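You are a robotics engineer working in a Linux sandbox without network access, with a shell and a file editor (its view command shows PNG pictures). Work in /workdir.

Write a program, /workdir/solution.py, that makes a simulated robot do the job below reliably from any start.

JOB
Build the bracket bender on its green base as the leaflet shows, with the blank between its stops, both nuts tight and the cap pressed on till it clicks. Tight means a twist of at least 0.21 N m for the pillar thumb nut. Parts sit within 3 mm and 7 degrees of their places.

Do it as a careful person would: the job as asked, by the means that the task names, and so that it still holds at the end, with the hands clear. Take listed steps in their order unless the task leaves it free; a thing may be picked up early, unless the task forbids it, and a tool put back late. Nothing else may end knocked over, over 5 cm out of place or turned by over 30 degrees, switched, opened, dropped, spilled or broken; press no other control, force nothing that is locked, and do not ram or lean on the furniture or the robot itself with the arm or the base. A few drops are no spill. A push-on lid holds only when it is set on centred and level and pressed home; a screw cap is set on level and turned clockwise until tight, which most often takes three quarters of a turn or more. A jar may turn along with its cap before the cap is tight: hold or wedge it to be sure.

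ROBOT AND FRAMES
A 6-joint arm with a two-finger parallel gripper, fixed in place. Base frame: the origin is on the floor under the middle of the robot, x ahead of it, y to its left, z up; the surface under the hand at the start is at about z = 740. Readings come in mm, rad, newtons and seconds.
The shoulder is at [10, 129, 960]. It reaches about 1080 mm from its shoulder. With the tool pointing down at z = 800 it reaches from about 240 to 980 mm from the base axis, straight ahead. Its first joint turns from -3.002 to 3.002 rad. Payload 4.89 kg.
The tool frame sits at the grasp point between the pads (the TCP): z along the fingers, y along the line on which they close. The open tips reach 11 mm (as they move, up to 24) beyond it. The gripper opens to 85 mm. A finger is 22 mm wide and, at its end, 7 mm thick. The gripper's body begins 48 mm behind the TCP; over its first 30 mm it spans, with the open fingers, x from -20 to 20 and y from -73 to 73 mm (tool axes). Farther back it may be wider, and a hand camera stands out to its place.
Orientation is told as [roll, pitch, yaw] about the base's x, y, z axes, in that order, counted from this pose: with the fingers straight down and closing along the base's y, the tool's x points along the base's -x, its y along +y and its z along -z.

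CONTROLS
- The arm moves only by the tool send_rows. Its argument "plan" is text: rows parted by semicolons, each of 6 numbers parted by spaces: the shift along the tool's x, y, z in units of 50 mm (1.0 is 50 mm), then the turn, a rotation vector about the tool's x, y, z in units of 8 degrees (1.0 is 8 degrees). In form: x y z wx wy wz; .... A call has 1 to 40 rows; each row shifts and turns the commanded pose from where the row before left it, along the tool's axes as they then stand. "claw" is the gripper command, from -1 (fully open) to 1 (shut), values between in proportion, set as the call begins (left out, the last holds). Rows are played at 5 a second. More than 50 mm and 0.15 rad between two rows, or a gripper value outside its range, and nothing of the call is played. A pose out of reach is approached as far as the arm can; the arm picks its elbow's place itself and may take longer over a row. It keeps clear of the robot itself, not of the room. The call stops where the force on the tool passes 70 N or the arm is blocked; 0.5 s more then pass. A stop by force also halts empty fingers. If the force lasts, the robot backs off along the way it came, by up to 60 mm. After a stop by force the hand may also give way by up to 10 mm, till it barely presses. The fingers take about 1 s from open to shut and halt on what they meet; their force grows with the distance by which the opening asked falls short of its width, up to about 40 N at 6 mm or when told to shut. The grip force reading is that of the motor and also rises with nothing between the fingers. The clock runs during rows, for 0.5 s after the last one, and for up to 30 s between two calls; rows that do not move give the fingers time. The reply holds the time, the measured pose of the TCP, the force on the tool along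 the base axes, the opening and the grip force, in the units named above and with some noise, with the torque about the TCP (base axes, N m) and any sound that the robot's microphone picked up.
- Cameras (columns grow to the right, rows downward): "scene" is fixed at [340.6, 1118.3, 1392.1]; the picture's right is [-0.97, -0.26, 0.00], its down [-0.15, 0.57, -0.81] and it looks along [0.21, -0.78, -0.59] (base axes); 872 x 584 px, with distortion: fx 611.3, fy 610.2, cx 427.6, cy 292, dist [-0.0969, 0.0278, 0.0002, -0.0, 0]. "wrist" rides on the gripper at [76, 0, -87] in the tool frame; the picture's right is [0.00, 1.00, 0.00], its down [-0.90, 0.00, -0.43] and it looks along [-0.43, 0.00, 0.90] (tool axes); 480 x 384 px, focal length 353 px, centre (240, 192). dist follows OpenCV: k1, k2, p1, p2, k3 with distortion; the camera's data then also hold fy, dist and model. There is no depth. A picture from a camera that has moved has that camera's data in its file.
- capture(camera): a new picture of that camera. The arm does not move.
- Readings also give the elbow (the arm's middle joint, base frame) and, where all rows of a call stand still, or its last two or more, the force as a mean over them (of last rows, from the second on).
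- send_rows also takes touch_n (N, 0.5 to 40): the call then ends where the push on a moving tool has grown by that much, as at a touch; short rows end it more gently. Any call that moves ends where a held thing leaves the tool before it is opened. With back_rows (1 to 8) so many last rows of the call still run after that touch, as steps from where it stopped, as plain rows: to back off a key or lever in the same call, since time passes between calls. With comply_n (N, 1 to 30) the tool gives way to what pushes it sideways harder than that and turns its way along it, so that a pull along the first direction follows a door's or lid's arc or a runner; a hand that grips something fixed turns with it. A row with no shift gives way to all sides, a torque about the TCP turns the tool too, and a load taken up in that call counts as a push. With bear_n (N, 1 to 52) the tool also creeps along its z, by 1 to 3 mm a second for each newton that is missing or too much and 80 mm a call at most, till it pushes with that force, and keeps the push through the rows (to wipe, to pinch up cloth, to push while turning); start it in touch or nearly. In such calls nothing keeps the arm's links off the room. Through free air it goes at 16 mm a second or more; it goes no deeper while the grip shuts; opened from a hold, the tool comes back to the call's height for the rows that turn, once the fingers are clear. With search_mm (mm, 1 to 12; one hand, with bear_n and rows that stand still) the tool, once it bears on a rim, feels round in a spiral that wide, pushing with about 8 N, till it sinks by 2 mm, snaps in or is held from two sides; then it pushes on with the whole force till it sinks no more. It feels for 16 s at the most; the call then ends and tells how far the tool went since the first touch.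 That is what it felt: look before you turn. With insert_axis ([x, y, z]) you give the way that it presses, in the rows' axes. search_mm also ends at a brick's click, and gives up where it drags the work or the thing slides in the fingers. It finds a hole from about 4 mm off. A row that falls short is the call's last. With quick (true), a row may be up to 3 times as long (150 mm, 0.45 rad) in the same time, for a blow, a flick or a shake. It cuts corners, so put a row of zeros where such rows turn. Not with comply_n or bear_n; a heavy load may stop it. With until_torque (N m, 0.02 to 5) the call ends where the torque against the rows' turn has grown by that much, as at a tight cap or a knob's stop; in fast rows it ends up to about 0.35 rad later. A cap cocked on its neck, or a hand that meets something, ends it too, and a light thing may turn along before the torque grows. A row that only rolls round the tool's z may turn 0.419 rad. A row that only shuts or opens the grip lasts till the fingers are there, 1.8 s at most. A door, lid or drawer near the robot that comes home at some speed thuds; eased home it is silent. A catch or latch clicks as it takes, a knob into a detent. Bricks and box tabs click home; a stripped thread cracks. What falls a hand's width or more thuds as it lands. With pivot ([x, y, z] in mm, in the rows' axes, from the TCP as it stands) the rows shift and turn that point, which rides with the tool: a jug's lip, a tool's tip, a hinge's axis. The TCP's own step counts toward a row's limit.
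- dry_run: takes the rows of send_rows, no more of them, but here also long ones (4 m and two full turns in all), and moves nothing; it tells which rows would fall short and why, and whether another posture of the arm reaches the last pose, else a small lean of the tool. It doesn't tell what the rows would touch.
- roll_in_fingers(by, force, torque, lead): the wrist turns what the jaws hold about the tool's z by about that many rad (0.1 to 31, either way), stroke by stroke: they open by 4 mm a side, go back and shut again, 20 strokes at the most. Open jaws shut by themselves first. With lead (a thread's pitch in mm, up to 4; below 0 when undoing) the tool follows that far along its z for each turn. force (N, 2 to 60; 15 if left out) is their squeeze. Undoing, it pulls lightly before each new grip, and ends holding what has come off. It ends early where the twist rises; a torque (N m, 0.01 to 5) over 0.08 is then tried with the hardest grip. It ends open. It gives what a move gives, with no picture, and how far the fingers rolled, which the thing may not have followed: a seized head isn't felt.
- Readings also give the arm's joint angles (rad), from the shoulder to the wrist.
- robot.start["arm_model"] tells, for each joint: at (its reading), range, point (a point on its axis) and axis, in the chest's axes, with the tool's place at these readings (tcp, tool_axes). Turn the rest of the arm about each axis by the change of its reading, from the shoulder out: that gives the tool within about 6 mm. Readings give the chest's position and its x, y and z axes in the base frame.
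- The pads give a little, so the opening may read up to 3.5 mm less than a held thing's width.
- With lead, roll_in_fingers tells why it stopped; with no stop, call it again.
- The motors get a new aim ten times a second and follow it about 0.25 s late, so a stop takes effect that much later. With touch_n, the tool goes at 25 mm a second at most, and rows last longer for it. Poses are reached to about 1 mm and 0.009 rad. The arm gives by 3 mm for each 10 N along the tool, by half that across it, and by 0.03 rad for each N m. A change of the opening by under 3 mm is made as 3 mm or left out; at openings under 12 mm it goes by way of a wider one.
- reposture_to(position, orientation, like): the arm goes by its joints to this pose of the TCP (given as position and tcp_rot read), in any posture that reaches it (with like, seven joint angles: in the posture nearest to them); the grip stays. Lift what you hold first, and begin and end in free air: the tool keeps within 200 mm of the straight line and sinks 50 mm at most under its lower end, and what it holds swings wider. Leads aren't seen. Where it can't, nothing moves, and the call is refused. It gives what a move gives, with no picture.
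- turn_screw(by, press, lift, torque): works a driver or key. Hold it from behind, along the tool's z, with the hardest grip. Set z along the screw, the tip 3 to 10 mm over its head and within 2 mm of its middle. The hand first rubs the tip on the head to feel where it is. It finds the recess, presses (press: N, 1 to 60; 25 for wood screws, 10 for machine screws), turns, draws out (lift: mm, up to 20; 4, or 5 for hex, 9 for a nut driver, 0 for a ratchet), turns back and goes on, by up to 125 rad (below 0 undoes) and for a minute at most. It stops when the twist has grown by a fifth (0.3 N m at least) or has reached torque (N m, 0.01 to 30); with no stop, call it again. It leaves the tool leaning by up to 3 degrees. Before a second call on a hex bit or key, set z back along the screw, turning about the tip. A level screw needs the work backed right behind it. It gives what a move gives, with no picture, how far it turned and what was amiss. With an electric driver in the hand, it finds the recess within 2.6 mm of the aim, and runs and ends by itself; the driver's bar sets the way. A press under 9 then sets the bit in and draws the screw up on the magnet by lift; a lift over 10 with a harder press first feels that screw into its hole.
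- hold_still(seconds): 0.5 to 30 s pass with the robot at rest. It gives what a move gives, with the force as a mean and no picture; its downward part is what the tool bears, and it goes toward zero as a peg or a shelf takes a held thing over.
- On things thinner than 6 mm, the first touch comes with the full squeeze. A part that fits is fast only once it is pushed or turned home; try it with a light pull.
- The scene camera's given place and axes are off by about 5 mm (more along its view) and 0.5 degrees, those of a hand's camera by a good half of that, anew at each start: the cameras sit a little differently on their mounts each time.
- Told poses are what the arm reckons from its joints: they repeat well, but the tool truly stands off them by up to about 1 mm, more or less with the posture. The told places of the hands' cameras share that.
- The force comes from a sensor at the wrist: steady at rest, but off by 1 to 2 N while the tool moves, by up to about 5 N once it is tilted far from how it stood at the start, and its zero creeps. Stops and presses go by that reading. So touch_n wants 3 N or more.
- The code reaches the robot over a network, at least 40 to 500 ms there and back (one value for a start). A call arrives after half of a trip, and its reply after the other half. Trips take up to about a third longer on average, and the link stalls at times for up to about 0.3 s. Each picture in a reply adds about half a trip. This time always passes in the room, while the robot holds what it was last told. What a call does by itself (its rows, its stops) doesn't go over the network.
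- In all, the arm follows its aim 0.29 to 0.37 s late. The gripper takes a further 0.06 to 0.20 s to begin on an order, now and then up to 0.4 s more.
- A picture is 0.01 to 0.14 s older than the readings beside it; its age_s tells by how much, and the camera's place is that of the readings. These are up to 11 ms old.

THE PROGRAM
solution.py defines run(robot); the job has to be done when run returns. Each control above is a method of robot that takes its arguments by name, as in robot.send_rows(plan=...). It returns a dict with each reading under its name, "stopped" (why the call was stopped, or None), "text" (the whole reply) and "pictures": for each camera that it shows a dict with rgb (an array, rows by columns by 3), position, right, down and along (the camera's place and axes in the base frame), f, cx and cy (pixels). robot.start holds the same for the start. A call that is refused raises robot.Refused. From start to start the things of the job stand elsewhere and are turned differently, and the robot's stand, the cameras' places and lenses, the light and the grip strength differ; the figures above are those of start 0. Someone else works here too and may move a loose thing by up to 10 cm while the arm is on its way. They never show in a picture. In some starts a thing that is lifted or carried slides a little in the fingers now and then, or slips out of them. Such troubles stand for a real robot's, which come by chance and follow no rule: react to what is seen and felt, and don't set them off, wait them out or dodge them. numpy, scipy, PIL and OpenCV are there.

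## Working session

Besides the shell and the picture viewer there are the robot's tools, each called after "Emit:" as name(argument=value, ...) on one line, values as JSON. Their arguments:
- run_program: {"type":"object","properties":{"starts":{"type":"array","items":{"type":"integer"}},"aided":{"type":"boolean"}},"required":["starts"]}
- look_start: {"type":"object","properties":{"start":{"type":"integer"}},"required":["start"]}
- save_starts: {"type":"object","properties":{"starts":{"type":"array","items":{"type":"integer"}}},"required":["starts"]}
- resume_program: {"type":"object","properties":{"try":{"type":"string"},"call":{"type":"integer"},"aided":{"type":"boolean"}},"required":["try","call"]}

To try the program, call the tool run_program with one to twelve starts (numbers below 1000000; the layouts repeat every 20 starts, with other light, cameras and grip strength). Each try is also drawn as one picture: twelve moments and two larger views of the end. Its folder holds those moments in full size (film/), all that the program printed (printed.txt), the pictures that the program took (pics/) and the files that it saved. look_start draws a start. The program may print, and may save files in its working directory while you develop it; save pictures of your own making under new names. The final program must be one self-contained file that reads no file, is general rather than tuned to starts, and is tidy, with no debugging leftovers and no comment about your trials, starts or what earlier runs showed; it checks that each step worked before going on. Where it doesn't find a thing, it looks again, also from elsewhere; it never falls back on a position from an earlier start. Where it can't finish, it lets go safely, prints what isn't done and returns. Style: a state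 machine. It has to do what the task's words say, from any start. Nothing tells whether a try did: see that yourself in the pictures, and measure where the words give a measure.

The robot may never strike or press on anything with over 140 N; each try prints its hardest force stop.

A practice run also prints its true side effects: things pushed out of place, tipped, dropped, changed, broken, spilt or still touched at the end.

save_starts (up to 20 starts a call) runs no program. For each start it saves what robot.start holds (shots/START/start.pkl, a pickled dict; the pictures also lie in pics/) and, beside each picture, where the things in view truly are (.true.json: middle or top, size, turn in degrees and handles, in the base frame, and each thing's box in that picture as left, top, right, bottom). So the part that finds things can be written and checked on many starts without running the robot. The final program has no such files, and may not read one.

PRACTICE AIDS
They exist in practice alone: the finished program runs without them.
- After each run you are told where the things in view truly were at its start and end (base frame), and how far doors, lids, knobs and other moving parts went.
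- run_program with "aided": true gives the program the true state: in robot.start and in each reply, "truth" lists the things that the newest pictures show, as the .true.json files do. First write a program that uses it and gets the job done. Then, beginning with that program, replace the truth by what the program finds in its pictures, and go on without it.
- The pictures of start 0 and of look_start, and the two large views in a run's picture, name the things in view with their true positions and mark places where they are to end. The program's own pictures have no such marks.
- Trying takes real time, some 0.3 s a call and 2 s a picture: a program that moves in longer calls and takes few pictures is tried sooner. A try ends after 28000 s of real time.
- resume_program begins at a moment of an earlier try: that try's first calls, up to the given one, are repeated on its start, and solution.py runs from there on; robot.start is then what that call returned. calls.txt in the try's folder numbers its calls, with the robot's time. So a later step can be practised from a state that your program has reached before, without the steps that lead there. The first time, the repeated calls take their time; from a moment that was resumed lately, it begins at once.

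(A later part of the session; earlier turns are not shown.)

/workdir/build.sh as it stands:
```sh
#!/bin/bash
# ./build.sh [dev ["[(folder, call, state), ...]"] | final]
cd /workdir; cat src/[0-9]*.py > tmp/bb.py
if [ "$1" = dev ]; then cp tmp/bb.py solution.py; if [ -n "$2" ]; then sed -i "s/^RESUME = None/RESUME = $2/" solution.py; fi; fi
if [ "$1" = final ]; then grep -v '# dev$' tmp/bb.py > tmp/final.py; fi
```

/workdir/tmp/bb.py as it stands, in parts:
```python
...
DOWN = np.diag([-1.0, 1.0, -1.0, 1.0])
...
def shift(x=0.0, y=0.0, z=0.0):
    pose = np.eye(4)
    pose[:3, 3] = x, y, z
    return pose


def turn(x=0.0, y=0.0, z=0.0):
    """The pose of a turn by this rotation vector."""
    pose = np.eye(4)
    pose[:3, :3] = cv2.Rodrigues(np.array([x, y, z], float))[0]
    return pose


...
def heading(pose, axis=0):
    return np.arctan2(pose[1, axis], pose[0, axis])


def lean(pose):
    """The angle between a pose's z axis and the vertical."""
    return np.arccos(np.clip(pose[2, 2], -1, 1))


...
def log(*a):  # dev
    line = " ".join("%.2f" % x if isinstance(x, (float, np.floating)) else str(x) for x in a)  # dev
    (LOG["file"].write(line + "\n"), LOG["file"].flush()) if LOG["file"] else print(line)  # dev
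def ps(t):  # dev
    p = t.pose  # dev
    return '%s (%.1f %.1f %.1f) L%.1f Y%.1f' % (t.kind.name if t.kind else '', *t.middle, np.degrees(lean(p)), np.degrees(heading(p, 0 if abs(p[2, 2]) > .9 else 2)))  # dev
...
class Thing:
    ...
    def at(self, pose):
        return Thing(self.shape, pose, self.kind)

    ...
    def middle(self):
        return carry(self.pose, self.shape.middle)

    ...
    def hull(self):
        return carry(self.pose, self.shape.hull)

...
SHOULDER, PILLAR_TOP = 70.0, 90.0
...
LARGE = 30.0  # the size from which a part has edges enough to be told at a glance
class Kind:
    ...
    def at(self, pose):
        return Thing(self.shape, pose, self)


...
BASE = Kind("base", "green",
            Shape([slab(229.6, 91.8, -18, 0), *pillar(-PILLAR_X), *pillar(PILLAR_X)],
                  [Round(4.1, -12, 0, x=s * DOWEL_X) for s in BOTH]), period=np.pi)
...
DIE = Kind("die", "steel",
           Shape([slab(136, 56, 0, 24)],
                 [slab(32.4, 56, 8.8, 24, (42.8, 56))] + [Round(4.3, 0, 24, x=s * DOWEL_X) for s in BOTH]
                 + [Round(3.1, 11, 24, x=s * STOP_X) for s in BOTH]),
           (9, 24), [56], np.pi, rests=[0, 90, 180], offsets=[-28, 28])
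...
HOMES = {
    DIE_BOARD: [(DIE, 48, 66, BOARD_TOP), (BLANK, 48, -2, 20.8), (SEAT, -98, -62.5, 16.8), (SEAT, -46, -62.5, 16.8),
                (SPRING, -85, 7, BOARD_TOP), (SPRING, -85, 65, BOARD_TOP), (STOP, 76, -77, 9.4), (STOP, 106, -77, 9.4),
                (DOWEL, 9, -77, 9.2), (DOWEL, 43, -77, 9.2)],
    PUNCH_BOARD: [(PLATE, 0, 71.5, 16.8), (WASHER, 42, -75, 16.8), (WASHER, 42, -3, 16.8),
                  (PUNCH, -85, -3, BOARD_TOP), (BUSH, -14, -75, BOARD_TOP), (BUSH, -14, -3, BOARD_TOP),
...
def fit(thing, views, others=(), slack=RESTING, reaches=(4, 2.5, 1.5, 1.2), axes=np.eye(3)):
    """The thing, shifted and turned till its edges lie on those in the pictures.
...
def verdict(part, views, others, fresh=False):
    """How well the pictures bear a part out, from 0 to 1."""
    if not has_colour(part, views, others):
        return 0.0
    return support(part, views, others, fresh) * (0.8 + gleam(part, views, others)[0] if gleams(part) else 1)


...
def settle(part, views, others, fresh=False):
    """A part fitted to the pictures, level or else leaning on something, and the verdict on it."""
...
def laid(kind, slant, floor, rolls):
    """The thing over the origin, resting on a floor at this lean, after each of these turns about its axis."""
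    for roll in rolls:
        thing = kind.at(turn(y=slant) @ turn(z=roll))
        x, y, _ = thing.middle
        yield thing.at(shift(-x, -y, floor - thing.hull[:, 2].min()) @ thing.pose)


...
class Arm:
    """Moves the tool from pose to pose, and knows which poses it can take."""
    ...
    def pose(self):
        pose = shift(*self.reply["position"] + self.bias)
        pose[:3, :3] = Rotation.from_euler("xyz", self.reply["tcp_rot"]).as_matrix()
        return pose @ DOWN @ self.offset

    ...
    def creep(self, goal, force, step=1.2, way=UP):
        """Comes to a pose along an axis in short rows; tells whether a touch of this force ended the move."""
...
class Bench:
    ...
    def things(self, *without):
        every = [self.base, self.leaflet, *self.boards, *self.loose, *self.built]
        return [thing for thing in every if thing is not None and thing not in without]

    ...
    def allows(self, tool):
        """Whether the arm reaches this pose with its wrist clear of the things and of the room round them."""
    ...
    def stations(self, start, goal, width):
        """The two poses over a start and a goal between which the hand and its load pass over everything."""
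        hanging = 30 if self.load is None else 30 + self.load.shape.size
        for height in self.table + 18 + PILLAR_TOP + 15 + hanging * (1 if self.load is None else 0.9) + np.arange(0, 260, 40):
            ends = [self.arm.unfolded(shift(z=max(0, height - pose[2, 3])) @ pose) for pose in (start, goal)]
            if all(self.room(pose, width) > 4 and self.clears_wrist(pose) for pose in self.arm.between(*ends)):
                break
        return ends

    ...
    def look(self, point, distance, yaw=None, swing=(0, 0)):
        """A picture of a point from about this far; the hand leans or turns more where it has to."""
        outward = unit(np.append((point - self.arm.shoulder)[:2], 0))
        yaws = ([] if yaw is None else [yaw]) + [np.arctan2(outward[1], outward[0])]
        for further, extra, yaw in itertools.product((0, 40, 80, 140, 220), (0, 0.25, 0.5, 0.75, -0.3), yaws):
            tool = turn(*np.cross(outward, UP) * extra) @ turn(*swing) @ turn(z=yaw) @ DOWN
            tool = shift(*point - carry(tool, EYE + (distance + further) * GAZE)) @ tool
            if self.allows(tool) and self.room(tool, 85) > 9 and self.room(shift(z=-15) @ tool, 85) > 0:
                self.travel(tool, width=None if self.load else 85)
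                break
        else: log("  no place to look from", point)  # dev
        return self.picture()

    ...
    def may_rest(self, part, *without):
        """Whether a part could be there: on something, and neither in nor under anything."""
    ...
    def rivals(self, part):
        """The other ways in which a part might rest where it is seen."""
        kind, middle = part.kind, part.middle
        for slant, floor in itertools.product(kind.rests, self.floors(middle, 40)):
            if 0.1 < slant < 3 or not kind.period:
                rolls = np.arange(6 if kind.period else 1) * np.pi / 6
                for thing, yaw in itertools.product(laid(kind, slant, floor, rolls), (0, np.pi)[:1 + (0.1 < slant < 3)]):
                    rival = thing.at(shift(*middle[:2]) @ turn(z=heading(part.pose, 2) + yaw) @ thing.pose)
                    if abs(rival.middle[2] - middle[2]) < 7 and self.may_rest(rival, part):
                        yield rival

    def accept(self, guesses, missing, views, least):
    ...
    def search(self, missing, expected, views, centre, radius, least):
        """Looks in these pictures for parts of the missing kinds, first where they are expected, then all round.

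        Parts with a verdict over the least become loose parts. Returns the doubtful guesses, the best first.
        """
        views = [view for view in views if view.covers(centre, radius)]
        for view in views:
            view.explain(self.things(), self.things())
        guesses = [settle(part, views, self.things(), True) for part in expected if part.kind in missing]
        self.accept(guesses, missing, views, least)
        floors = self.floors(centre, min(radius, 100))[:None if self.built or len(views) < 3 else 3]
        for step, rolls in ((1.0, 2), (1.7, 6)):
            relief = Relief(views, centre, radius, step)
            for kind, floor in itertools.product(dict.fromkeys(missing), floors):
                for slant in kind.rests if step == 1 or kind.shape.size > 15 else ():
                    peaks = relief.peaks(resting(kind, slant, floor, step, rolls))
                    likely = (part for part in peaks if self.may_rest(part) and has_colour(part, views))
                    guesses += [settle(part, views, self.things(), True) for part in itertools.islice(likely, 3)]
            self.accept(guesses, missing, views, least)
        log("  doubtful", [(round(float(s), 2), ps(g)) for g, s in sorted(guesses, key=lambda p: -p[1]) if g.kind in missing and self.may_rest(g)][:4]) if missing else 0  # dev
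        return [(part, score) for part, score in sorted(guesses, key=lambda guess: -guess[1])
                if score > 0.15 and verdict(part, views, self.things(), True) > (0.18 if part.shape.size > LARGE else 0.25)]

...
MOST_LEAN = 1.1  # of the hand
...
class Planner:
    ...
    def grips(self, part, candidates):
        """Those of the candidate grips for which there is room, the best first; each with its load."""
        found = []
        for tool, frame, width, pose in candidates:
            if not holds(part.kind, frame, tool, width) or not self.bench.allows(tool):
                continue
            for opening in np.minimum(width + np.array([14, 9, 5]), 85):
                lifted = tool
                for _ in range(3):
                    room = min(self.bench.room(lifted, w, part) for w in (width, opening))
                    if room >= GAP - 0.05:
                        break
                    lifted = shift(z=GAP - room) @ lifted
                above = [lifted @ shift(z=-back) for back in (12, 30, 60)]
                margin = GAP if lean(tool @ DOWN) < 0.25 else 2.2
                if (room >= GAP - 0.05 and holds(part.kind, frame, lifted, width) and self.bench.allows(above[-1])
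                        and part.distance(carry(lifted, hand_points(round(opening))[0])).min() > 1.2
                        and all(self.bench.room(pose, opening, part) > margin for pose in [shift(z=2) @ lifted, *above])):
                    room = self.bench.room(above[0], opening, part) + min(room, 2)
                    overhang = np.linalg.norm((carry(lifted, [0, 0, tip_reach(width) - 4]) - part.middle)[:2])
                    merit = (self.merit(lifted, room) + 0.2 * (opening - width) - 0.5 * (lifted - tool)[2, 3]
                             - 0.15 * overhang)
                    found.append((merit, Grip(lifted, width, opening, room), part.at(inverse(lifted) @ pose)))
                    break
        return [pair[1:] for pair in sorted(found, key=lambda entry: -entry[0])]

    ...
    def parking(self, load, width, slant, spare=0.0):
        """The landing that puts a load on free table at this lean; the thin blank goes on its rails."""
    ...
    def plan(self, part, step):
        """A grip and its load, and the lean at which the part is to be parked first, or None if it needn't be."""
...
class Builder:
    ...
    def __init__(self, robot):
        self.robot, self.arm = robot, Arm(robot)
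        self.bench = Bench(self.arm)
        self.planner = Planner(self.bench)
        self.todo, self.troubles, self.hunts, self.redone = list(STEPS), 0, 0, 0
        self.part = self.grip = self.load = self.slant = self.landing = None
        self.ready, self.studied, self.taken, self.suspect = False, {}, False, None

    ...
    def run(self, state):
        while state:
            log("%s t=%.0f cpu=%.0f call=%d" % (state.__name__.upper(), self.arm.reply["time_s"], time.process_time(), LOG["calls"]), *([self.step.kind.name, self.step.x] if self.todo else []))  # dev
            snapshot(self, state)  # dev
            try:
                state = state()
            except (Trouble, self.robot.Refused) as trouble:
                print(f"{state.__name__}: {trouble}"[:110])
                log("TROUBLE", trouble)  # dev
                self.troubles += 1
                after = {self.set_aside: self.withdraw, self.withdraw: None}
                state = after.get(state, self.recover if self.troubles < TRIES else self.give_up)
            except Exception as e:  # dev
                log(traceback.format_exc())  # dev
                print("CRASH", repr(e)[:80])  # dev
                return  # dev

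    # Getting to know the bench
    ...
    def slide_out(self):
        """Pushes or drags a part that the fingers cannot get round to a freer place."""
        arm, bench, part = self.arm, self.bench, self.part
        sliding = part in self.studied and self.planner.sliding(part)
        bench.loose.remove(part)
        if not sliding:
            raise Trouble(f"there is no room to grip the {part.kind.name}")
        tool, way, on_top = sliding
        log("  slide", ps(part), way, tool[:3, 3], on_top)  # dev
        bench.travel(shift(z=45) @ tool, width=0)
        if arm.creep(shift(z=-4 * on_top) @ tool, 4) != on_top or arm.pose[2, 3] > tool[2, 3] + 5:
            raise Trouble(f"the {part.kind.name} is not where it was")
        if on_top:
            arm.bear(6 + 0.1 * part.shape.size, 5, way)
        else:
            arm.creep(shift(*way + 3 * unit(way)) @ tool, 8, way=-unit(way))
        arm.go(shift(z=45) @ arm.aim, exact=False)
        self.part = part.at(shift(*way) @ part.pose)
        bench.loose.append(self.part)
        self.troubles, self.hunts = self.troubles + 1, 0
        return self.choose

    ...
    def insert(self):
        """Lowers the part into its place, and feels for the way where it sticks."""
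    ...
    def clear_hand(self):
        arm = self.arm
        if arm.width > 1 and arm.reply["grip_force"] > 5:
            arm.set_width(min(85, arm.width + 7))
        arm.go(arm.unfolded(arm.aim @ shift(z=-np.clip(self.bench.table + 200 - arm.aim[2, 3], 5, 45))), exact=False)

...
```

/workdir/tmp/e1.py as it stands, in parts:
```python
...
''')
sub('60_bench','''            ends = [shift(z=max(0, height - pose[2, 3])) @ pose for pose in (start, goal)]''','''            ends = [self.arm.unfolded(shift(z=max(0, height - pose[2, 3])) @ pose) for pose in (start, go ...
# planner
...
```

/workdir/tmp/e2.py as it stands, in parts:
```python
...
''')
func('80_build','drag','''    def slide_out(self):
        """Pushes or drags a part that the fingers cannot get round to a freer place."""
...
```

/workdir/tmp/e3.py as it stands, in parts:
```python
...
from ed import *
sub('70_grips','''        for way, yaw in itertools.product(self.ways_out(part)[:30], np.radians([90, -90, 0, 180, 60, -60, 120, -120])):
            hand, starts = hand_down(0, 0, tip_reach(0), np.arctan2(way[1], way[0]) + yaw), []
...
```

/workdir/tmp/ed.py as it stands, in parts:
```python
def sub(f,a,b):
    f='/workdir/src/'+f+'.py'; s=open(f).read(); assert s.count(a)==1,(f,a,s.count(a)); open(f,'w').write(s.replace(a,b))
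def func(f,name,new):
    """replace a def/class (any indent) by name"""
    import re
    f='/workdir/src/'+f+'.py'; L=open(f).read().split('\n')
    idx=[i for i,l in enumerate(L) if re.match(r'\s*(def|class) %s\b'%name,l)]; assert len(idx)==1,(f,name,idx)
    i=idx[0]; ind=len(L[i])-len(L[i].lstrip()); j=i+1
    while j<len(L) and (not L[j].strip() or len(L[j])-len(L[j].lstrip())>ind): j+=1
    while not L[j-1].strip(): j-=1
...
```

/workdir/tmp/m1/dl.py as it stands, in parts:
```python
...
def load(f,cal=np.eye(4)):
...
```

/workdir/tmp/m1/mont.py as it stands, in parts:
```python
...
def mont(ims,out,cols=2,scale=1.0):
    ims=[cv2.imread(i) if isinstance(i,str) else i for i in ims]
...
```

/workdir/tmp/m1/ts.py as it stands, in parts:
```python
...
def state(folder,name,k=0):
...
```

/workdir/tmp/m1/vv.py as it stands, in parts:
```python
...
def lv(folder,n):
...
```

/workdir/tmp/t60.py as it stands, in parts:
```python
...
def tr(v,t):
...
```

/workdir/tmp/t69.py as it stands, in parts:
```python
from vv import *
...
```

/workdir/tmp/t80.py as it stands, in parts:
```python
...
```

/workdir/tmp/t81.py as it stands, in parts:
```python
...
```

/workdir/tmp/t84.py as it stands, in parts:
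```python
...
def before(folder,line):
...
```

Emit:
resume_program(try="021_start216", call=110, aided=true)

```text
start 216: the program ran to its end; ended at 672 s after 144 calls; force stops 0; side effects: none; picture: runs/022_start216/film.png
truly, at the start (base frame, mm): bender base middle [600.0, 375.0, 794.0], turned -90.0 degrees; channel die middle [666.0, 602.0, 761.0], turned -90.0 degrees; scribed bracket blank middle [598.0, 602.0, 762.0], turned -90.0 degrees; punch plate middle [672.0, 100.0, 763.0], turned -90.0 degrees; forming punch middle [598.0, 185.0, 776.0], turned -90.0 degrees; steel dowel middle [561.0, 518.0, 755.0], turned -85.0 degrees; blank stop middle [524.0, 574.0, 763.0], turned -90.0 degrees; spring seat middle [538.0, 748.0, 759.0], turned -90.0 degrees; urethane spring middle [689.0, 816.0, 754.0], turned 179.0 degrees; guide bush middle [467.0, 4.0, 753.0], turned -32.0 degrees; pillar washer middle [526.0, 58.0, 759.0], turned -90.0 degrees; steel dowel middle [618.0, 676.0, 764.0], turned 175.0 degrees; blank stop middle [553.0, 534.0, 753.0], turned -170.0 degrees; spring seat middle [538.0, 696.0, 759.0], turned -90.0 degrees; urethane spring middle [660.0, 705.0, 771.0], turned 119.0 degrees; guide bush middle [598.0, 114.0, 759.0], turned -90.0 degrees
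truly, at the end (base frame, mm): bender base middle [600.0, 375.0, 794.0], turned -90.0 degrees; channel die middle [666.0, 602.0, 761.0], turned -90.0 degrees; scribed bracket blank middle [598.0, 602.0, 762.0], turned -90.0 degrees; punch plate middle [672.0, 100.0, 763.0], turned -90.0 degrees; forming punch middle [598.0, 185.0, 776.0], turned -90.0 degrees; steel dowel middle [600.0, 335.0, 761.0], turned -48.0 degrees; blank stop middle [524.0, 574.0, 763.0], turned -90.0 degrees; spring seat middle [538.0, 748.0, 759.0], turned -90.0 degrees; urethane spring middle [689.0, 816.0, 754.0], turned 179.0 degrees; guide bush middle [467.0, 4.0, 753.0], turned -32.0 degrees; pillar washer middle [526.0, 58.0, 759.0], turned -90.0 degrees; steel dowel middle [600.0, 415.0, 761.0], turned 65.0 degrees; blank stop middle [553.0, 534.0, 753.0], turned -177.0 degrees; spring seat middle [538.0, 696.0, 759.0], turned -90.0 degrees; urethane spring middle [660.0, 705.0, 771.0], turned 119.0 degrees; guide bush middle [598.0, 114.0, 759.0], turned -90.0 degrees
slide_out: the dowel is not where it was
study: the dowel is not where it was
OK dowel
```

Emit:
resume_program(try="021_start210", call=159, aided=true)

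```text
start 210: the program ran to its end; ended at 696 s after 115 calls; force stops 0; side effects: none; picture: runs/023_start210/film.png
truly, at the start (base frame, mm): bender base middle [583.0, 407.0, 794.0], turned -45.0 degrees; channel die middle [466.0, 616.0, 761.0], turned -46.0 degrees; scribed bracket blank middle [417.0, 569.0, 762.0], turned -46.0 degrees; punch plate middle [820.0, 277.0, 763.0], turned -42.0 degrees; forming punch middle [708.0, 280.0, 776.0], turned -42.0 degrees; steel dowel middle [296.0, 660.0, 764.0], turned -70.0 degrees; blank stop middle [383.0, 498.0, 763.0], turned -46.0 degrees; spring seat middle [272.0, 633.0, 759.0], turned -46.0 degrees; urethane spring middle [307.0, 702.0, 771.0], turned 133.0 degrees; guide bush middle [712.0, 179.0, 759.0], turned -42.0 degrees; pillar washer middle [753.0, 141.0, 759.0], turned -42.0 degrees; steel dowel middle [363.0, 645.0, 764.0], turned -54.0 degrees; blank stop middle [403.0, 476.0, 763.0], turned -46.0 degrees; spring seat middle [308.0, 595.0, 759.0], turned -46.0 degrees; urethane spring middle [375.0, 714.0, 771.0], turned -46.0 degrees; guide bush middle [760.0, 232.0, 759.0], turned -42.0 degrees
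truly, at the end (base frame, mm): bender base middle [583.0, 407.0, 794.0], turned -45.0 degrees; channel die middle [466.0, 616.0, 761.0], turned -46.0 degrees; scribed bracket blank middle [417.0, 569.0, 762.0], turned -46.0 degrees; punch plate middle [820.0, 277.0, 763.0], turned -42.0 degrees; forming punch middle [708.0, 280.0, 776.0], turned -42.0 degrees; steel dowel middle [555.0, 435.0, 761.0], turned 113.0 degrees; spring seat middle [272.0, 633.0, 759.0], turned -46.0 degrees; urethane spring middle [307.0, 702.0, 771.0], turned 133.0 degrees; guide bush middle [712.0, 179.0, 759.0], turned -42.0 degrees; pillar washer middle [753.0, 141.0, 759.0], turned -42.0 degrees; spring seat middle [308.0, 595.0, 759.0], turned -46.0 degrees; urethane spring middle [375.0, 714.0, 771.0], turned -46.0 degrees; guide bush middle [760.0, 232.0, 759.0], turned -42.0 degrees; pillar washer middle [801.0, 194.0, 759.0], turned -42.0 degrees; striking cap middle [659.0, 226.0, 760.0], turned -42.0 degrees; pillar thumb nut middle [794.0, 103.0, 757.0], turned -42.0 degrees
take: the fingers did not shut on the dowel
recover: the arm did not arrive (stopped in row 2: the held thing left the tool)
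OK dowel
```

```bash
cd /workdir; for r in 022_start216 023_start210; do grep -E "slide|TROUBLE|study |bear|found|plan|shut" runs/$r/log.txt | cut -c1-170 | head -14; echo; done; python tmp/t81.py runs/022_start216 111 114 | cut -c1-260
```

```text
  slide dowel (624.4 674.5 751.5) L86.2 Y66.7 [-7.53  2.71  0.  ] [623.22 674.7  779.72] True
  bear [1.1, 1.2, 8.0] {'stopped': None}
  study dowel (621.3 676.4 752.4) L90.0 Y64.2 0.76
  slide dowel (621.3 676.4 752.4) L90.0 Y64.2 [-12.97  -7.54   0.  ] [627.16 688.62 780.83] True
TROUBLE the dowel is not where it was
  found dowel (621.2 676.5 751.8) L90.0 Y-115.8 0.75
  study dowel (621.3 676.3 752.0) L90.0 Y-115.0 0.72
  slide dowel (621.3 676.3 752.0) L90.0 Y-115.0 [-7.53  2.71  0.  ] [623.14 675.5  779.87] True
  bear [0.0, 1.0, 7.1] {'stopped': None}
  study dowel (617.4 678.2 752.1) L90.0 Y-116.3 0.70
  plan dowel (617.4 678.2 752.1) L90.0 Y-116.3 slant 1.57 open 13 room 2.96 lean 0.00 0.00 short 0.00 load [-12.75   0.    21.87]
  shut 7.70 34.10 [-0.1, -0.1, 0.4]
  study dowel (400.5 375.2 743.8) L90.0 Y162.0 0.66
  plan dowel (400.5 375.2 743.8) L90.0 Y162.0 slant 0.00 open 22 room 10.35 lean 45.00 45.00 short 0.00 load [ 6.08  0.   37.22]

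  slide dowel (499.3 505.4 743.0) L90.0 Y-101.1 [-7.23  3.43  0.  ] [504.86 518.14 770.01] True
  bear [-1.2, -1.4, 7.0] {'stopped': None}
  study dowel (495.4 506.2 744.0) L99.7 Y70.5 0.76
  slide dowel (495.4 506.2 744.0) L99.7 Y70.5 [-7.71  2.13  0.  ] [494.16 504.23 773.11] True
  bear [-1.7, -1.9, 9.0] {'stopped': None}
  study dowel (490.4 506.2 743.6) L92.4 Y69.4 0.69
  plan dowel (490.4 506.2 743.6) L92.4 Y69.4 slant 1.57 open 44.00 room 6.32 lean 11.46 11.71 short 0.00 load [  3.65 -14.99  22.17]
  shut 0.00 25.50 [-0.8, 0.7, 8.8]
TROUBLE the fingers did not shut on the dowel
TROUBLE the arm did not arrive (stopped in row 2: the held thing left the tool)
  found dowel (488.1 498.7 743.6) L90.0 Y-87.1 0.68
  study dowel (488.4 498.7 743.8) L90.0 Y-86.2 0.66
  plan dowel (488.4 498.7 743.8) L90.0 Y-86.2 slant 1.57 open 13 room 3.69 lean 0.00 0.00 short 0.00 load [22.    0.   21.94]
  shut 7.70 35.80 [-0.1, -0.4, -0.6]

111 send_ {'plan': 2} [628.4, 681.3, 892.8] [0.001, 0.0, 0.902] J [0.724, 1.134, 0.0, 0.447, 1.581, 1.569, -0.178] F [0.3, 0.1, -0.8] w 85.1  {"joints allow a turn about the tool's z of": [3.142, -2.793]}
112 send_ {'plan': 29, 'claw': 1.0} [622.9, 673.9, 824.8] [0.007, 0.0, -1.924] J [0.724, 1.124, 0.0, 0.646, 1.773, 1.578, 2.648] F [-0.5, 0.2, 0.5] w 0.0  {"joints allow a turn about the tool's z of": [0.349, -5.585]}
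113 send_ {'plan': 40, 'touch_n': 4} [623.0, 673.9, 780.4] [0.007, 0.0, -1.924] J [0.724, 1.162, 0.0, 0.684, 1.85, 1.578, 2.648] F [0.1, 0.3, 1.0] w 0.0 stopped in row 40: the force on the tool changed by as much  {"joints allow a turn about the tool's z of": 
114 send_ {'plan': 25, 'bear_n': np.float64(7.527776161615307), 'insert_axis': [np.float64(-0.0), np.float64(-0.0), np.float64(1.0)]} [616.3, 677.7, 780.1] [0.005, 0.005, -1.923] J [0.731, 1.155, 0.0, 0.7, 1.862, 1.573, 2.655] F [1.1, 1.2, 8.0] w 0.0  {"joints
```

```bash
cd /workdir; for s in 200 216 218 210; do grep -B3 "TROUBLE the blank is not where" runs/021_start$s/log.txt | grep -E "aim|study" | grep -v "\[v" | cut -c1-140| head -3; done; echo; grep -h "  aim blank" runs/0{19,20,21}_*/log.txt | awk '{print $8}' | sort -n | tr '\n' ' '; echo; for k in dowel die stop "spring seat" "spring (" plate bush punch washer nut cap; do echo -n "$k: "; grep -h "  aim $k" runs/0{20,21}_*/log.txt | sed -E 's/.*Y[-0-9.]+ ([0-9.]+).*/\1/' | sort -n | head -8 | tr '\n' ' '; echo; done
```

```text
  aim blank (611.1 556.2 761.8) L0.0 Y-83.9 0.30 (-0.86 2.16 0.01 | -0.0 0.0 1.3)
  aim blank (597.8 603.8 761.7) L0.0 Y-90.5 0.12 (-0.84 -0.61 0.00 | -0.0 -0.0 -0.5)
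  aim blank (700.8 99.8 761.5) L0.0 Y-89.7 0.20 (1.31 -0.41 0.00 | -0.0 -0.0 -0.2)
  aim blank (839.3 47.5 740.6) L0.0 Y177.2 0.29 (-0.17 -0.14 -0.00 | 0.0 -0.0 -0.2)
  aim blank (415.6 569.4 761.6) L0.0 Y-47.2 0.14 (0.12 0.28 -0.00 | -0.0 -0.0 -0.7)

0.12 0.14 0.20 0.29 0.30 0.36 0.37 0.38 0.39 0.39 0.40 0.41 0.51 0.52 0.53 0.57 0.61 0.62 0.63 0.63 0.64 0.67 0.69 0.69 0.69 0.72 0.72 0.73 0.75 0.75 0.76 0.78 0.80 0.82 0.83 0.83 0.84 0.84 0.85 0.87 0.88 0.89 0.91 0.92 0.92 0.93 0.94 
dowel: 0.32 0.34 0.37 0.40 0.52 0.52 0.53 0.55 
die: 0.30 0.34 0.41 0.44 0.48 0.50 0.51 0.56 
stop: 0.48 0.49 0.50 0.53 0.53 0.53 0.54 0.54 
spring seat: 0.68 0.71 0.73 0.74 0.74 0.74 0.74 0.75 
spring (: 0.00 0.60 0.63 0.64 0.65 0.65 0.66 0.66 
plate: 0.56 0.59 0.59 0.65 0.65 0.66 0.66 0.68 
bush: 0.46 0.46 0.46 0.47 0.47 0.48 0.48 0.48 
punch: 0.43 0.49 0.51 0.51 0.53 0.53 0.53 0.55 
washer: 0.31 0.37 0.65 0.70 0.70 0.71 0.71 0.72 
nut: 0.21 0.24 0.30 0.36 0.37 0.38 0.44 0.45 
cap: 0.00 0.00 0.00 0.54 0.56 0.57 0.58 0.60 
```

```bash
cd /workdir; for s in 216 218; do n=$(grep -n "TROUBLE the blank is not where" runs/021_start$s/log.txt | head -1 | cut -d: -f1); grep -E "found blank" runs/021_start$s/log.txt | head -2; sed -n "$((n-2)),$((n+60))p" runs/021_start$s/log.txt | grep -E "aim|study blank|plan" | cut -c1-140; done; grep  "  aim blank" runs/0{19,20}_*/log.txt | awk '$9<0.56{print $1,$9}' | tr '\n' ' '; cat src/30_view.py | grep -vE '^\s*$'
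```

```text
  found blank (598.4 602.9 761.7) L0.0 Y-90.0 0.77
  aim blank (597.8 603.8 761.7) L0.0 Y-90.5 0.12 (-0.84 -0.61 0.00 | -0.0 -0.0 -0.5)
  [v173 aim]
  found blank (701.2 101.1 761.5) L0.0 Y-89.5 0.81
  found blank (839.5 47.0 740.7) L0.0 Y177.2 0.43
  aim blank (700.8 99.8 761.5) L0.0 Y-89.7 0.20 (1.31 -0.41 0.00 | -0.0 -0.0 -0.2)
  [v082 aim]
  study blank (839.1 47.4 740.6) L0.0 Y177.4 0.59
  plan blank (839.1 47.4 740.6) L0.0 Y177.4 slant 0.00 open 68 room 4.60 lean 0.00 0.33 short 0.00 load [-7.    0.   21.32]
  aim blank (839.3 47.5 740.6) L0.0 Y177.2 0.29 (-0.17 -0.14 -0.00 | 0.0 -0.0 -0.2)
  [v093 aim]
  study blank (828.2 -173.4 742.0) L0.0 Y177.6 0.40
  plan blank (828.2 -173.4 742.0) L0.0 Y177.6 slant None open 68 room 7.00 lean 0.00 0.03 short 0.00 load [ 0.    0.   19.92]
  aim blank (827.9 -173.3 742.0) L0.0 Y177.7 0.36 (0.33 -0.13 0.00 | 0.0 0.0 0.1)
  [v104 aim]
runs/020_start80/log.txt: 0.51 # ---------------------------------------------------------------- pictures
def camera_pose(picture):
    pose = shift(*picture["position"])
    u, _, vt = np.linalg.svd(np.array([picture["right"], picture["down"], picture["along"]], float).T)
    pose[:3, :3] = u @ vt
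    return pose
class View:
    """A picture, with the pose of its camera and the fingers that stand in its way."""
    def __init__(self, picture, tool, width, correction=np.eye(4)):
        self.lens = np.array([[picture["f"], 0, picture["cx"] - 0.5],
                              [0, picture.get("fy", picture["f"]), picture["cy"] - 0.5], [0, 0, 1]])
        self.rgb = np.ascontiguousarray(picture["rgb"])
        if picture.get("dist") is not None:
            self.rgb = cv2.undistort(self.rgb, self.lens, np.array(picture["dist"]))
        self.brightness = np.log(np.percentile(self.rgb[::8, ::8, 1], 75) + 8)
        self.told = camera_pose(picture)
        self.pose, self.tool = self.told @ correction, tool
        self.screens = [Thing(FINGER, self.tool @ pose) for pose in finger_poses(width)]
        self.size, self.mask = self.rgb.shape[1::-1], np.full(self.rgb.shape[:2], 255, np.uint8)
    @property
    def eye(self):
        return self.pose[:3, 3]
    def project(self, points):
        local = (points - self.eye) @ self.pose[:3, :3] @ self.lens.T
        return local[..., :2] / np.maximum(local[..., 2:], 1.0)
    def covers(self, point, radius):
        """Whether some of the ground within this radius of a point may be in the picture."""
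        margin = radius * self.lens[0, 0] / np.linalg.norm(point - self.eye)
        return (abs(self.project(point) - self.lens[:2, 2]) < self.lens[:2, 2] + 0.5 * margin).all()
    def shows(self, points, others=()):
        """Which of the points lie in the picture with nothing in front of them."""
        pixels = self.project(points)
        seen = ((pixels >= 2) & (pixels <= np.array(self.size) - 3)).all(-1)
        if not seen.any():
            return seen
        middle = points[seen].mean(0)
        size = np.linalg.norm(points[seen] - middle, axis=1).max()
        ray = self.eye - middle
        for other in itertools.chain(self.screens, others):
            offset = other.middle - middle
            off_ray = np.linalg.norm(offset - ray * np.clip(offset @ ray / (ray @ ray), 0, 1))
            if off_ray < size + other.shape.size and seen.any():
                back = inverse(other.pose)
                seen[seen] = ~other.shape.hides(carry(back, points[seen]), carry(back, self.eye))
        return seen
    def sample(self, image, pixels):
        pixels = np.float32(pixels).reshape(len(pixels), -1, 2)
        return cv2.remap(image, pixels, None, cv2.INTER_LINEAR, borderMode=cv2.BORDER_REPLICATE)
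    def laid_flat(self, image, corner, step, count, z, border=cv2.BORDER_CONSTANT):
        """An image of this view, laid on a square of the level plane at height z."""
        plane = self.lens @ self.pose[:3, :3].T @ np.c_[np.eye(3)[:, :2] * step, [*corner, z] - self.eye]
        return cv2.warpPerspective(image, plane, (count, count), flags=cv2.INTER_LINEAR | cv2.WARP_INVERSE_MAP,
                                   borderMode=border)
    def edges_of(self, thing, others=()):
        """The middles of the visible edge strokes of a thing, and their halves in the picture."""
        points, halves = thing.shape.edges(carry(inverse(thing.pose), self.eye))
        points, halves = carry(thing.pose, points), halves @ thing.pose[:3, :3].T
        seen = self.shows(points, others)
        return points[seen], self.project((points + halves)[seen]) - self.project(points[seen])
    def slopes(self, points, normals, reach):
        """Offsets along each point's normal (px, in halves), and how steeply the colour changes there."""
        offsets = np.arange(-np.ceil(reach) - 1.25, np.ceil(reach) + 1.3, 0.5)
        pixels = self.project(points)[:, None] + offsets[:, None] * normals[:, None]
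        along = 0.7 * across(normals)[:, None]
        colour = sum(self.sample(self.rgb, pixels + k * along).astype(np.float32) for k in (-1, 0, 1))
        colour = np.log(colour / 3 + 30)
        return offsets[:-3] + 0.75, np.linalg.norm(colour[:, 3:] - colour[:, :-3], axis=2)
    def find_edges(self, points, normals, reach):
        """How far along each normal the picture's edge lies (px), and how strong it is."""
        offsets, slope = self.slopes(points, normals, reach)
        before, here, after = slope[:, :-2], slope[:, 1:-1], slope[:, 2:]
        peak = (here > before) & (here >= after)
        where = offsets[1:-1] + 0.25 * (before - after) / np.minimum(before - 2 * here + after, -1e-6) * peak
        merit = peak * here / (here + 0.15) * np.exp(-(where / reach) ** 2) * (abs(where) <= reach)
        rows, best = np.arange(len(points)), merit.argmax(1)
        return where[rows, best], here[rows, best] * (merit[rows, best] > 0)
    def levers(self, points, normals, about):
        """How each edge point moves along its normal (px) per shift and per turn about a point."""
        here = self.project(points)
        pull = np.stack([((self.project(points + 0.05 * e) - here) * normals).sum(1) for e in np.eye(3)], 1) / 0.05
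        return np.hstack([pull, np.cross(points - about, pull)])
    def blot(self, thing, rim):
        """Masks the pixels that a thing made of prisms covers."""
        for solid in thing.shape.solids:
            corners = carry(thing.pose, np.vstack([solid.foot, solid.top]))
            outline = cv2.convexHull(np.int32(self.project(corners).clip(-9e3, 9e3)))
            cv2.fillConvexPoly(self.mask, outline, 0)
            cv2.polylines(self.mask, [outline], True, 0, rim)
    def explain(self, things, known):
        """Masks the pixels that the fingers, the edges of these things and the print on them account for."""
        for finger in self.screens:
            self.blot(finger, 9)
        for thing in things:
            points, halves = self.edges_of(thing, [other for other in known if other is not thing])
            strokes = self.project(points)[:, None] + halves[:, None] * [[-1], [1]]
            cv2.polylines(self.mask, list(np.int32(strokes * 16)), False, 0, 3, shift=4)
            if thing.kind is LEAFLET:
                self.blot(thing, 9)
            if thing.kind is BASE:
                self.blot(Thing(LETTERING, thing.pose), 1)
def across(vectors):
    return unit(vectors[:, ::-1] * [1, -1])
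```

```bash
cd /workdir/tmp; cat > t89.py <<'E'
from t69 import *
from t60 import tr
ims=[]
for f,n in (('021_start216',173),('021_start218',82)):
    v=lv(f,n); t=v.things[-1]; x=tr(v,t); print(ps(t),x)
    ims.append(cv2.resize(v.rgb[:,:,::-1],(560,448)))
mont(ims,'/workdir/tmp/a.png',2)
E
python t89.py
```

```text
blank (597.8 603.8 761.7) lean 0.0 yaw -90.5 {'name': 'scribed bracket blank', 'centre': [911.0, 723.0, 741.0], 'size': [114.0, 54.0, 2.0], 'yaw': -76.0, 'tilt': 0, 'foot_top_z': [740.0, 741.0]}
blank (700.8 99.8 761.5) lean 0.0 yaw -89.7 {'name': 'scribed bracket blank', 'centre': [804.0, 260.0, 764.0], 'size': [114.0, 54.0, 2.0], 'yaw': 121.0, 'tilt': 22, 'foot_top_z': [744.0, 785.0]}
```

```bash
cd /workdir; cat > tmp/e4.py <<'E'
import sys; sys.path.insert(0,'/workdir/tmp')
from ed import *
sub('80_build','''        if arm.creep(shift(z=-4 * on_top) @ tool, 4) != on_top or''','''        if arm.creep(shift(z=-4 * on_top) @ tool, 4, 1.5) != on_top or''')
sub('80_build','''        if arm.width > 1 and arm.reply["grip_force"] > 5:''','''        if arm.reply["grip_force"] > 5:''')
sub('80_build','''            except (Trouble, self.robot.Refused) as trouble:
                print(f"{state.__name__}: {trouble}"[:110])
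                log("TROUBLE", trouble)  # dev
''','''            except Exception as trouble:  # a step that did not work, or a call that was refused
                print(f"{state.__name__}: {trouble}"[:110])
                log("TROUBLE", trouble)  # dev
                if not isinstance(trouble, Trouble): log("CRASH", traceback.format_exc())  # dev
''')
sub('80_build','''            except Exception as e:  # dev
                log(traceback.format_exc())  # dev
                print("CRASH", repr(e)[:80])  # dev
                return  # dev
''','')
sub('80_build','''        self.robot, self.arm = robot, Arm(robot)
''','''        self.arm = Arm(robot)
''')
E
python tmp/e4.py; ./build.sh final; awk 'length>120{print FILENAME":"FNR": "length": "$0}' tmp/final.py | cut -c1-175; wc -l tmp/final.py; python -m pyflakes tmp/final.py 2>&1 | head; cat tmp/lint.py | head -30
```

```text
tmp/final.py:1061: 123:         return [kind.at(board.pose @ shift(*home)) for board in boards or self.boards for kind, *home in HOMES[board.kind]]
tmp/final.py:1118: 126:         for height in self.table + 18 + PILLAR_TOP + 15 + hanging * (1 if self.load is None else 0.9) + np.arange(0, 260, 40):
tmp/final.py:1200: 121:                 for thing, yaw in itertools.product(laid(kind, slant, floor, rolls), (0, np.pi)[:1 + (0.1 < slant < 3)]):
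tmp/final.py:1238: 124:                 if score > 0.15 and verdict(part, views, self.things(), True) > (0.18 if part.shape.size > LARGE else 0.25)]
tmp/final.py:1241: 122:         """Takes pictures round a place to find the needed parts; returns the guesses that a closer look left in doubt."""
tmp/final.py:1321: 122:     """Tool poses that hold a part by its sides, at this angle to its axis; each with its frame, width and load's pose."""
tmp/final.py:1388: 122:                         and all(self.bench.room(pose, opening, part) > margin for pose in [shift(z=2) @ lifted, *above])):
tmp/final.py:1402: 122:             if lean(tool @ DOWN) > MOST_LEAN or not self.bench.allows(tool) or not self.bench.allows(shift(z=110) @ tool):
tmp/final.py:1756: 121:         tried = [(fit(guess, [view], slack=(x, 0.1, z, 0.002, swing, 0.002), reaches=(3, 2, 1.5, 1.2), axes=axes), doubt)
2034 tmp/final.py
python3.13: No module named pyflakes
# crude check for undefined names / attributes in the built file
import ast,builtins,sys,re
src=open('/workdir/tmp/bb.py').read(); T=ast.parse(src); sys.path.insert(0,'/workdir/tmp'); import bb
def names(n): return {x.id for x in ast.walk(n) if isinstance(x,ast.Name) and isinstance(x.ctx,ast.Store)}|{a.arg for x in ast.walk(n) if isinstance(x,ast.arguments) for a in x.args+x.kwonlyargs+[y for y in (x.vararg,x.kwarg) if y]}|{x.name for x in ast.walk(n) if isinstance(x,(ast.FunctionDef,ast.ExceptHandler))}
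F=[n for n in T.body if isinstance(n,ast.FunctionDef)]+[m for n in T.body if isinstance(n,ast.ClassDef) for m in n.body if isinstance(m,ast.FunctionDef)]
for f in F:
    for x in ast.walk(f):
        if isinstance(x,ast.Name) and x.id not in names(f) and not hasattr(bb,x.id) and not hasattr(builtins,x.id): print('undefined',x.id,'in',f.name)
A={x.attr for x in ast.walk(T) if isinstance(x,ast.Attribute) and isinstance(x.ctx,ast.Store)}|{f.name for f in F}
for x in ast.walk(T):
    if isinstance(x,ast.Attribute) and isinstance(x.value,(ast.Name,ast.Attribute)) and getattr(x.value,'id',getattr(x.value,'attr','')) in('self','arm','bench','planner','view') and x.attr not in A: print('attr',x.attr,x.lineno)
for f in F:
    if len(re.findall(r'\b%s\b'%f.name,src))<2 and f.name[:2]!='__': print('unused',f.name)
```

```bash
cd /workdir; cat > tmp/e5.py <<'E'
import sys; sys.path.insert(0,'/workdir/tmp')
from ed import *
sub('60_bench','''        return [kind.at(board.pose @ shift(*home)) for board in boards or self.boards for kind, *home in HOMES[board.kind]]''','''        return [kind.at(board.pose @ shift(*home))
                for board in boards or self.boards for kind, *home in HOMES[board.kind]]''')
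sub('60_bench','''        hanging = 30 if self.load is None else 30 + self.load.shape.size
        for height in self.table + 18 + PILLAR_TOP + 15 + hanging * (1 if self.load is None else 0.9) + np.arange(0, 260, 40):
''','''        hanging = 30 if self.load is None else 27 + 0.9 * self.load.shape.size
        for height in self.table + np.ptp(BASE.shape.hull[:, 2]) + 15 + hanging + np.arange(0, 260, 40):
''')
sub('60_bench','''            if 0.1 < slant < 3 or not kind.period:
                rolls = np.arange(6 if kind.period else 1) * np.pi / 6
                for thing, yaw in itertools.product(laid(kind, slant, floor, rolls), (0, np.pi)[:1 + (0.1 < slant < 3)]):
                    rival = thing.at(shift(*middle[:2]) @ turn(z=heading(part.pose, 2) + yaw) @ thing.pose)
                    if abs(rival.middle[2] - middle[2]) < 7 and self.may_rest(rival, part):
                        yield rival
''','''            lying = 0.1 < slant < 3
            rolls = np.arange(6 if kind.period and lying else 1) * np.pi / 6
            yaws = heading(part.pose, 2) + np.array([0, np.pi]) if lying else [heading(part.pose)]
            for thing, yaw in itertools.product(laid(kind, slant, floor, rolls), yaws):
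                rival = thing.at(shift(*middle[:2]) @ turn(z=yaw) @ thing.pose)
                if abs(rival.middle[2] - middle[2]) < 7 and self.may_rest(rival, part):
                    yield rival
''')
sub('60_bench','''        return [(part, score) for part, score in sorted(guesses, key=lambda guess: -guess[1])
                if score > 0.15 and verdict(part, views, self.things(), True) > (0.18 if part.shape.size > LARGE else 0.25)]''','''        return [(part, score) for part, score in sorted(guesses, key=lambda guess: -guess[1]) if score > 0.15
                and verdict(part, views, self.things(), True) > (0.18 if part.shape.size > LARGE else 0.25)]''')
sub('60_bench','''"""Takes pictures round a place to find the needed parts; returns the guesses that a closer look left in doubt."""''','''"""Takes pictures round a place to find the needed parts; returns what a closer look left in doubt."""''')
sub('70_grips','''"""Tool poses that hold a part by its sides, at this angle to its axis; each with its frame, width and load's pose."""''','''"""Tool poses that hold a part by its sides at this angle to its axis; each with a frame, width and load's pose."""''')
sub('70_grips','''                above = [lifted @ shift(z=-back) for back in (12, 30, 60)]
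''','''                above = [lifted @ shift(z=-back) for back in (12, 30, 60)]
                approach = [shift(z=2) @ lifted, *above]
''')
sub('70_grips','''for pose in [shift(z=2) @ lifted, *above])):''','''for pose in approach)):''')
sub('70_grips','''            if lean(tool @ DOWN) > MOST_LEAN or not self.bench.allows(tool) or not self.bench.allows(shift(z=110) @ tool):''','''            if lean(tool @ DOWN) > MOST_LEAN or not all(self.bench.allows(shift(z=up) @ tool) for up in (0, 110)):''')
sub('80_build','''        tried = [(fit(guess, [view], slack=(x, 0.1, z, 0.002, swing, 0.002), reaches=(3, 2, 1.5, 1.2), axes=axes), doubt)''','''        tried = [(fit(guess, [view], (), (x, 0.1, z, 0.002, swing, 0.002), (3, 2, 1.5, 1.2), axes), doubt)''')
sub('60_bench','''        else: log("  no place to look from", point)  # dev
''','''        else: log("  no place to look from", point)  # dev
''')
E
python tmp/e5.py; ./build.sh final; ./build.sh dev; python tmp/lint.py; awk 'length>120{print FILENAME":"FNR": "length": "$0}' tmp/final.py | cut -c1-175; cd tmp; python - <<'E'
from bb import *
print(np.ptp(BASE.shape.hull[:,2]))
E
cat > t90.py <<'E'
from t84 import *
import bb
# the flipped die of two tries: does study tell it, and is there a way to turn it over?
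for f,line in (('021_start207',171),('021_start210',535)):
    b=before(f,line); bench=b.bench; p=[x for x in bench.loose if x.kind is DIE][0]
    L=open('../runs/%s/log.txt'%f).read().split('\n')
    N=[int(re.search(r'\[v(\d+)',l).group(1)) for l in L[:line] if 'study]' in l][-2:]
    views=[lv(f,n) for n in N]; others=bench.things(p)
    G=[settle(g,views,others) for g in (p,*bench.rivals(p))]
    print([(ps(g),round(s,2)) for g,s in G])
    q=max(G,key=lambda g:g[1])[0]; p.pose=q.pose
    for k in range(3):
        r=b.planner.plan(p,b.step)
        if not r or r[2] is None: print(r and 'direct'); break
        g,l,s=r; t,_=b.planner.parking(l,g.width,s,.5); p.pose=t@l.pose
E
python t90.py 2>&1 | cut -c1-420
```

```text
108.0
[('die (365.6 204.2 752.3) lean 0.0 yaw 153.9', np.float64(0.48)), ('die (365.6 204.2 752.3) lean 0.0 yaw 153.9', np.float64(0.48)), ('die (365.6 204.2 752.4) lean 180.0 yaw -26.1', np.float64(0.79))]
  plan die (365.6 204.2 752.4) L180.0 Y-26.1 slant 1.57 open 70 room 10.80 lean 45.00 45.00 short 0.00 load [26.927  0.    24.745]
  plan die (433.8 21.6 808.0) L90.0 Y-62.6 slant 0.00 open 70 room 12.00 lean 45.00 45.00 short 0.00 load [29.875 -0.     2.352]
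  plan die (365.4 204.2 752.0) L0.0 Y153.8 slant None open 70 room 12.00 lean 0.00 0.13 short 0.00 load [28.     0.    28.824]
direct
[('die (414.3 237.6 751.9) lean 0.0 yaw 3.5', np.float64(0.38)), ('die (414.2 237.6 751.9) lean 0.0 yaw 3.5', np.float64(0.38)), ('die (414.2 237.5 752.1) lean 180.0 yaw -176.5', np.float64(0.73))]
None
```

```bash
cd /workdir; ls src; grep -n "^RESUME" solution.py
```

```text
00_head.py
05_dev.py
10_shapes.py
20_kit.py
30_view.py
40_find.py
50_arm.py
60_bench.py
70_grips.py
80_build.py
152:RESUME = None  # dev
```

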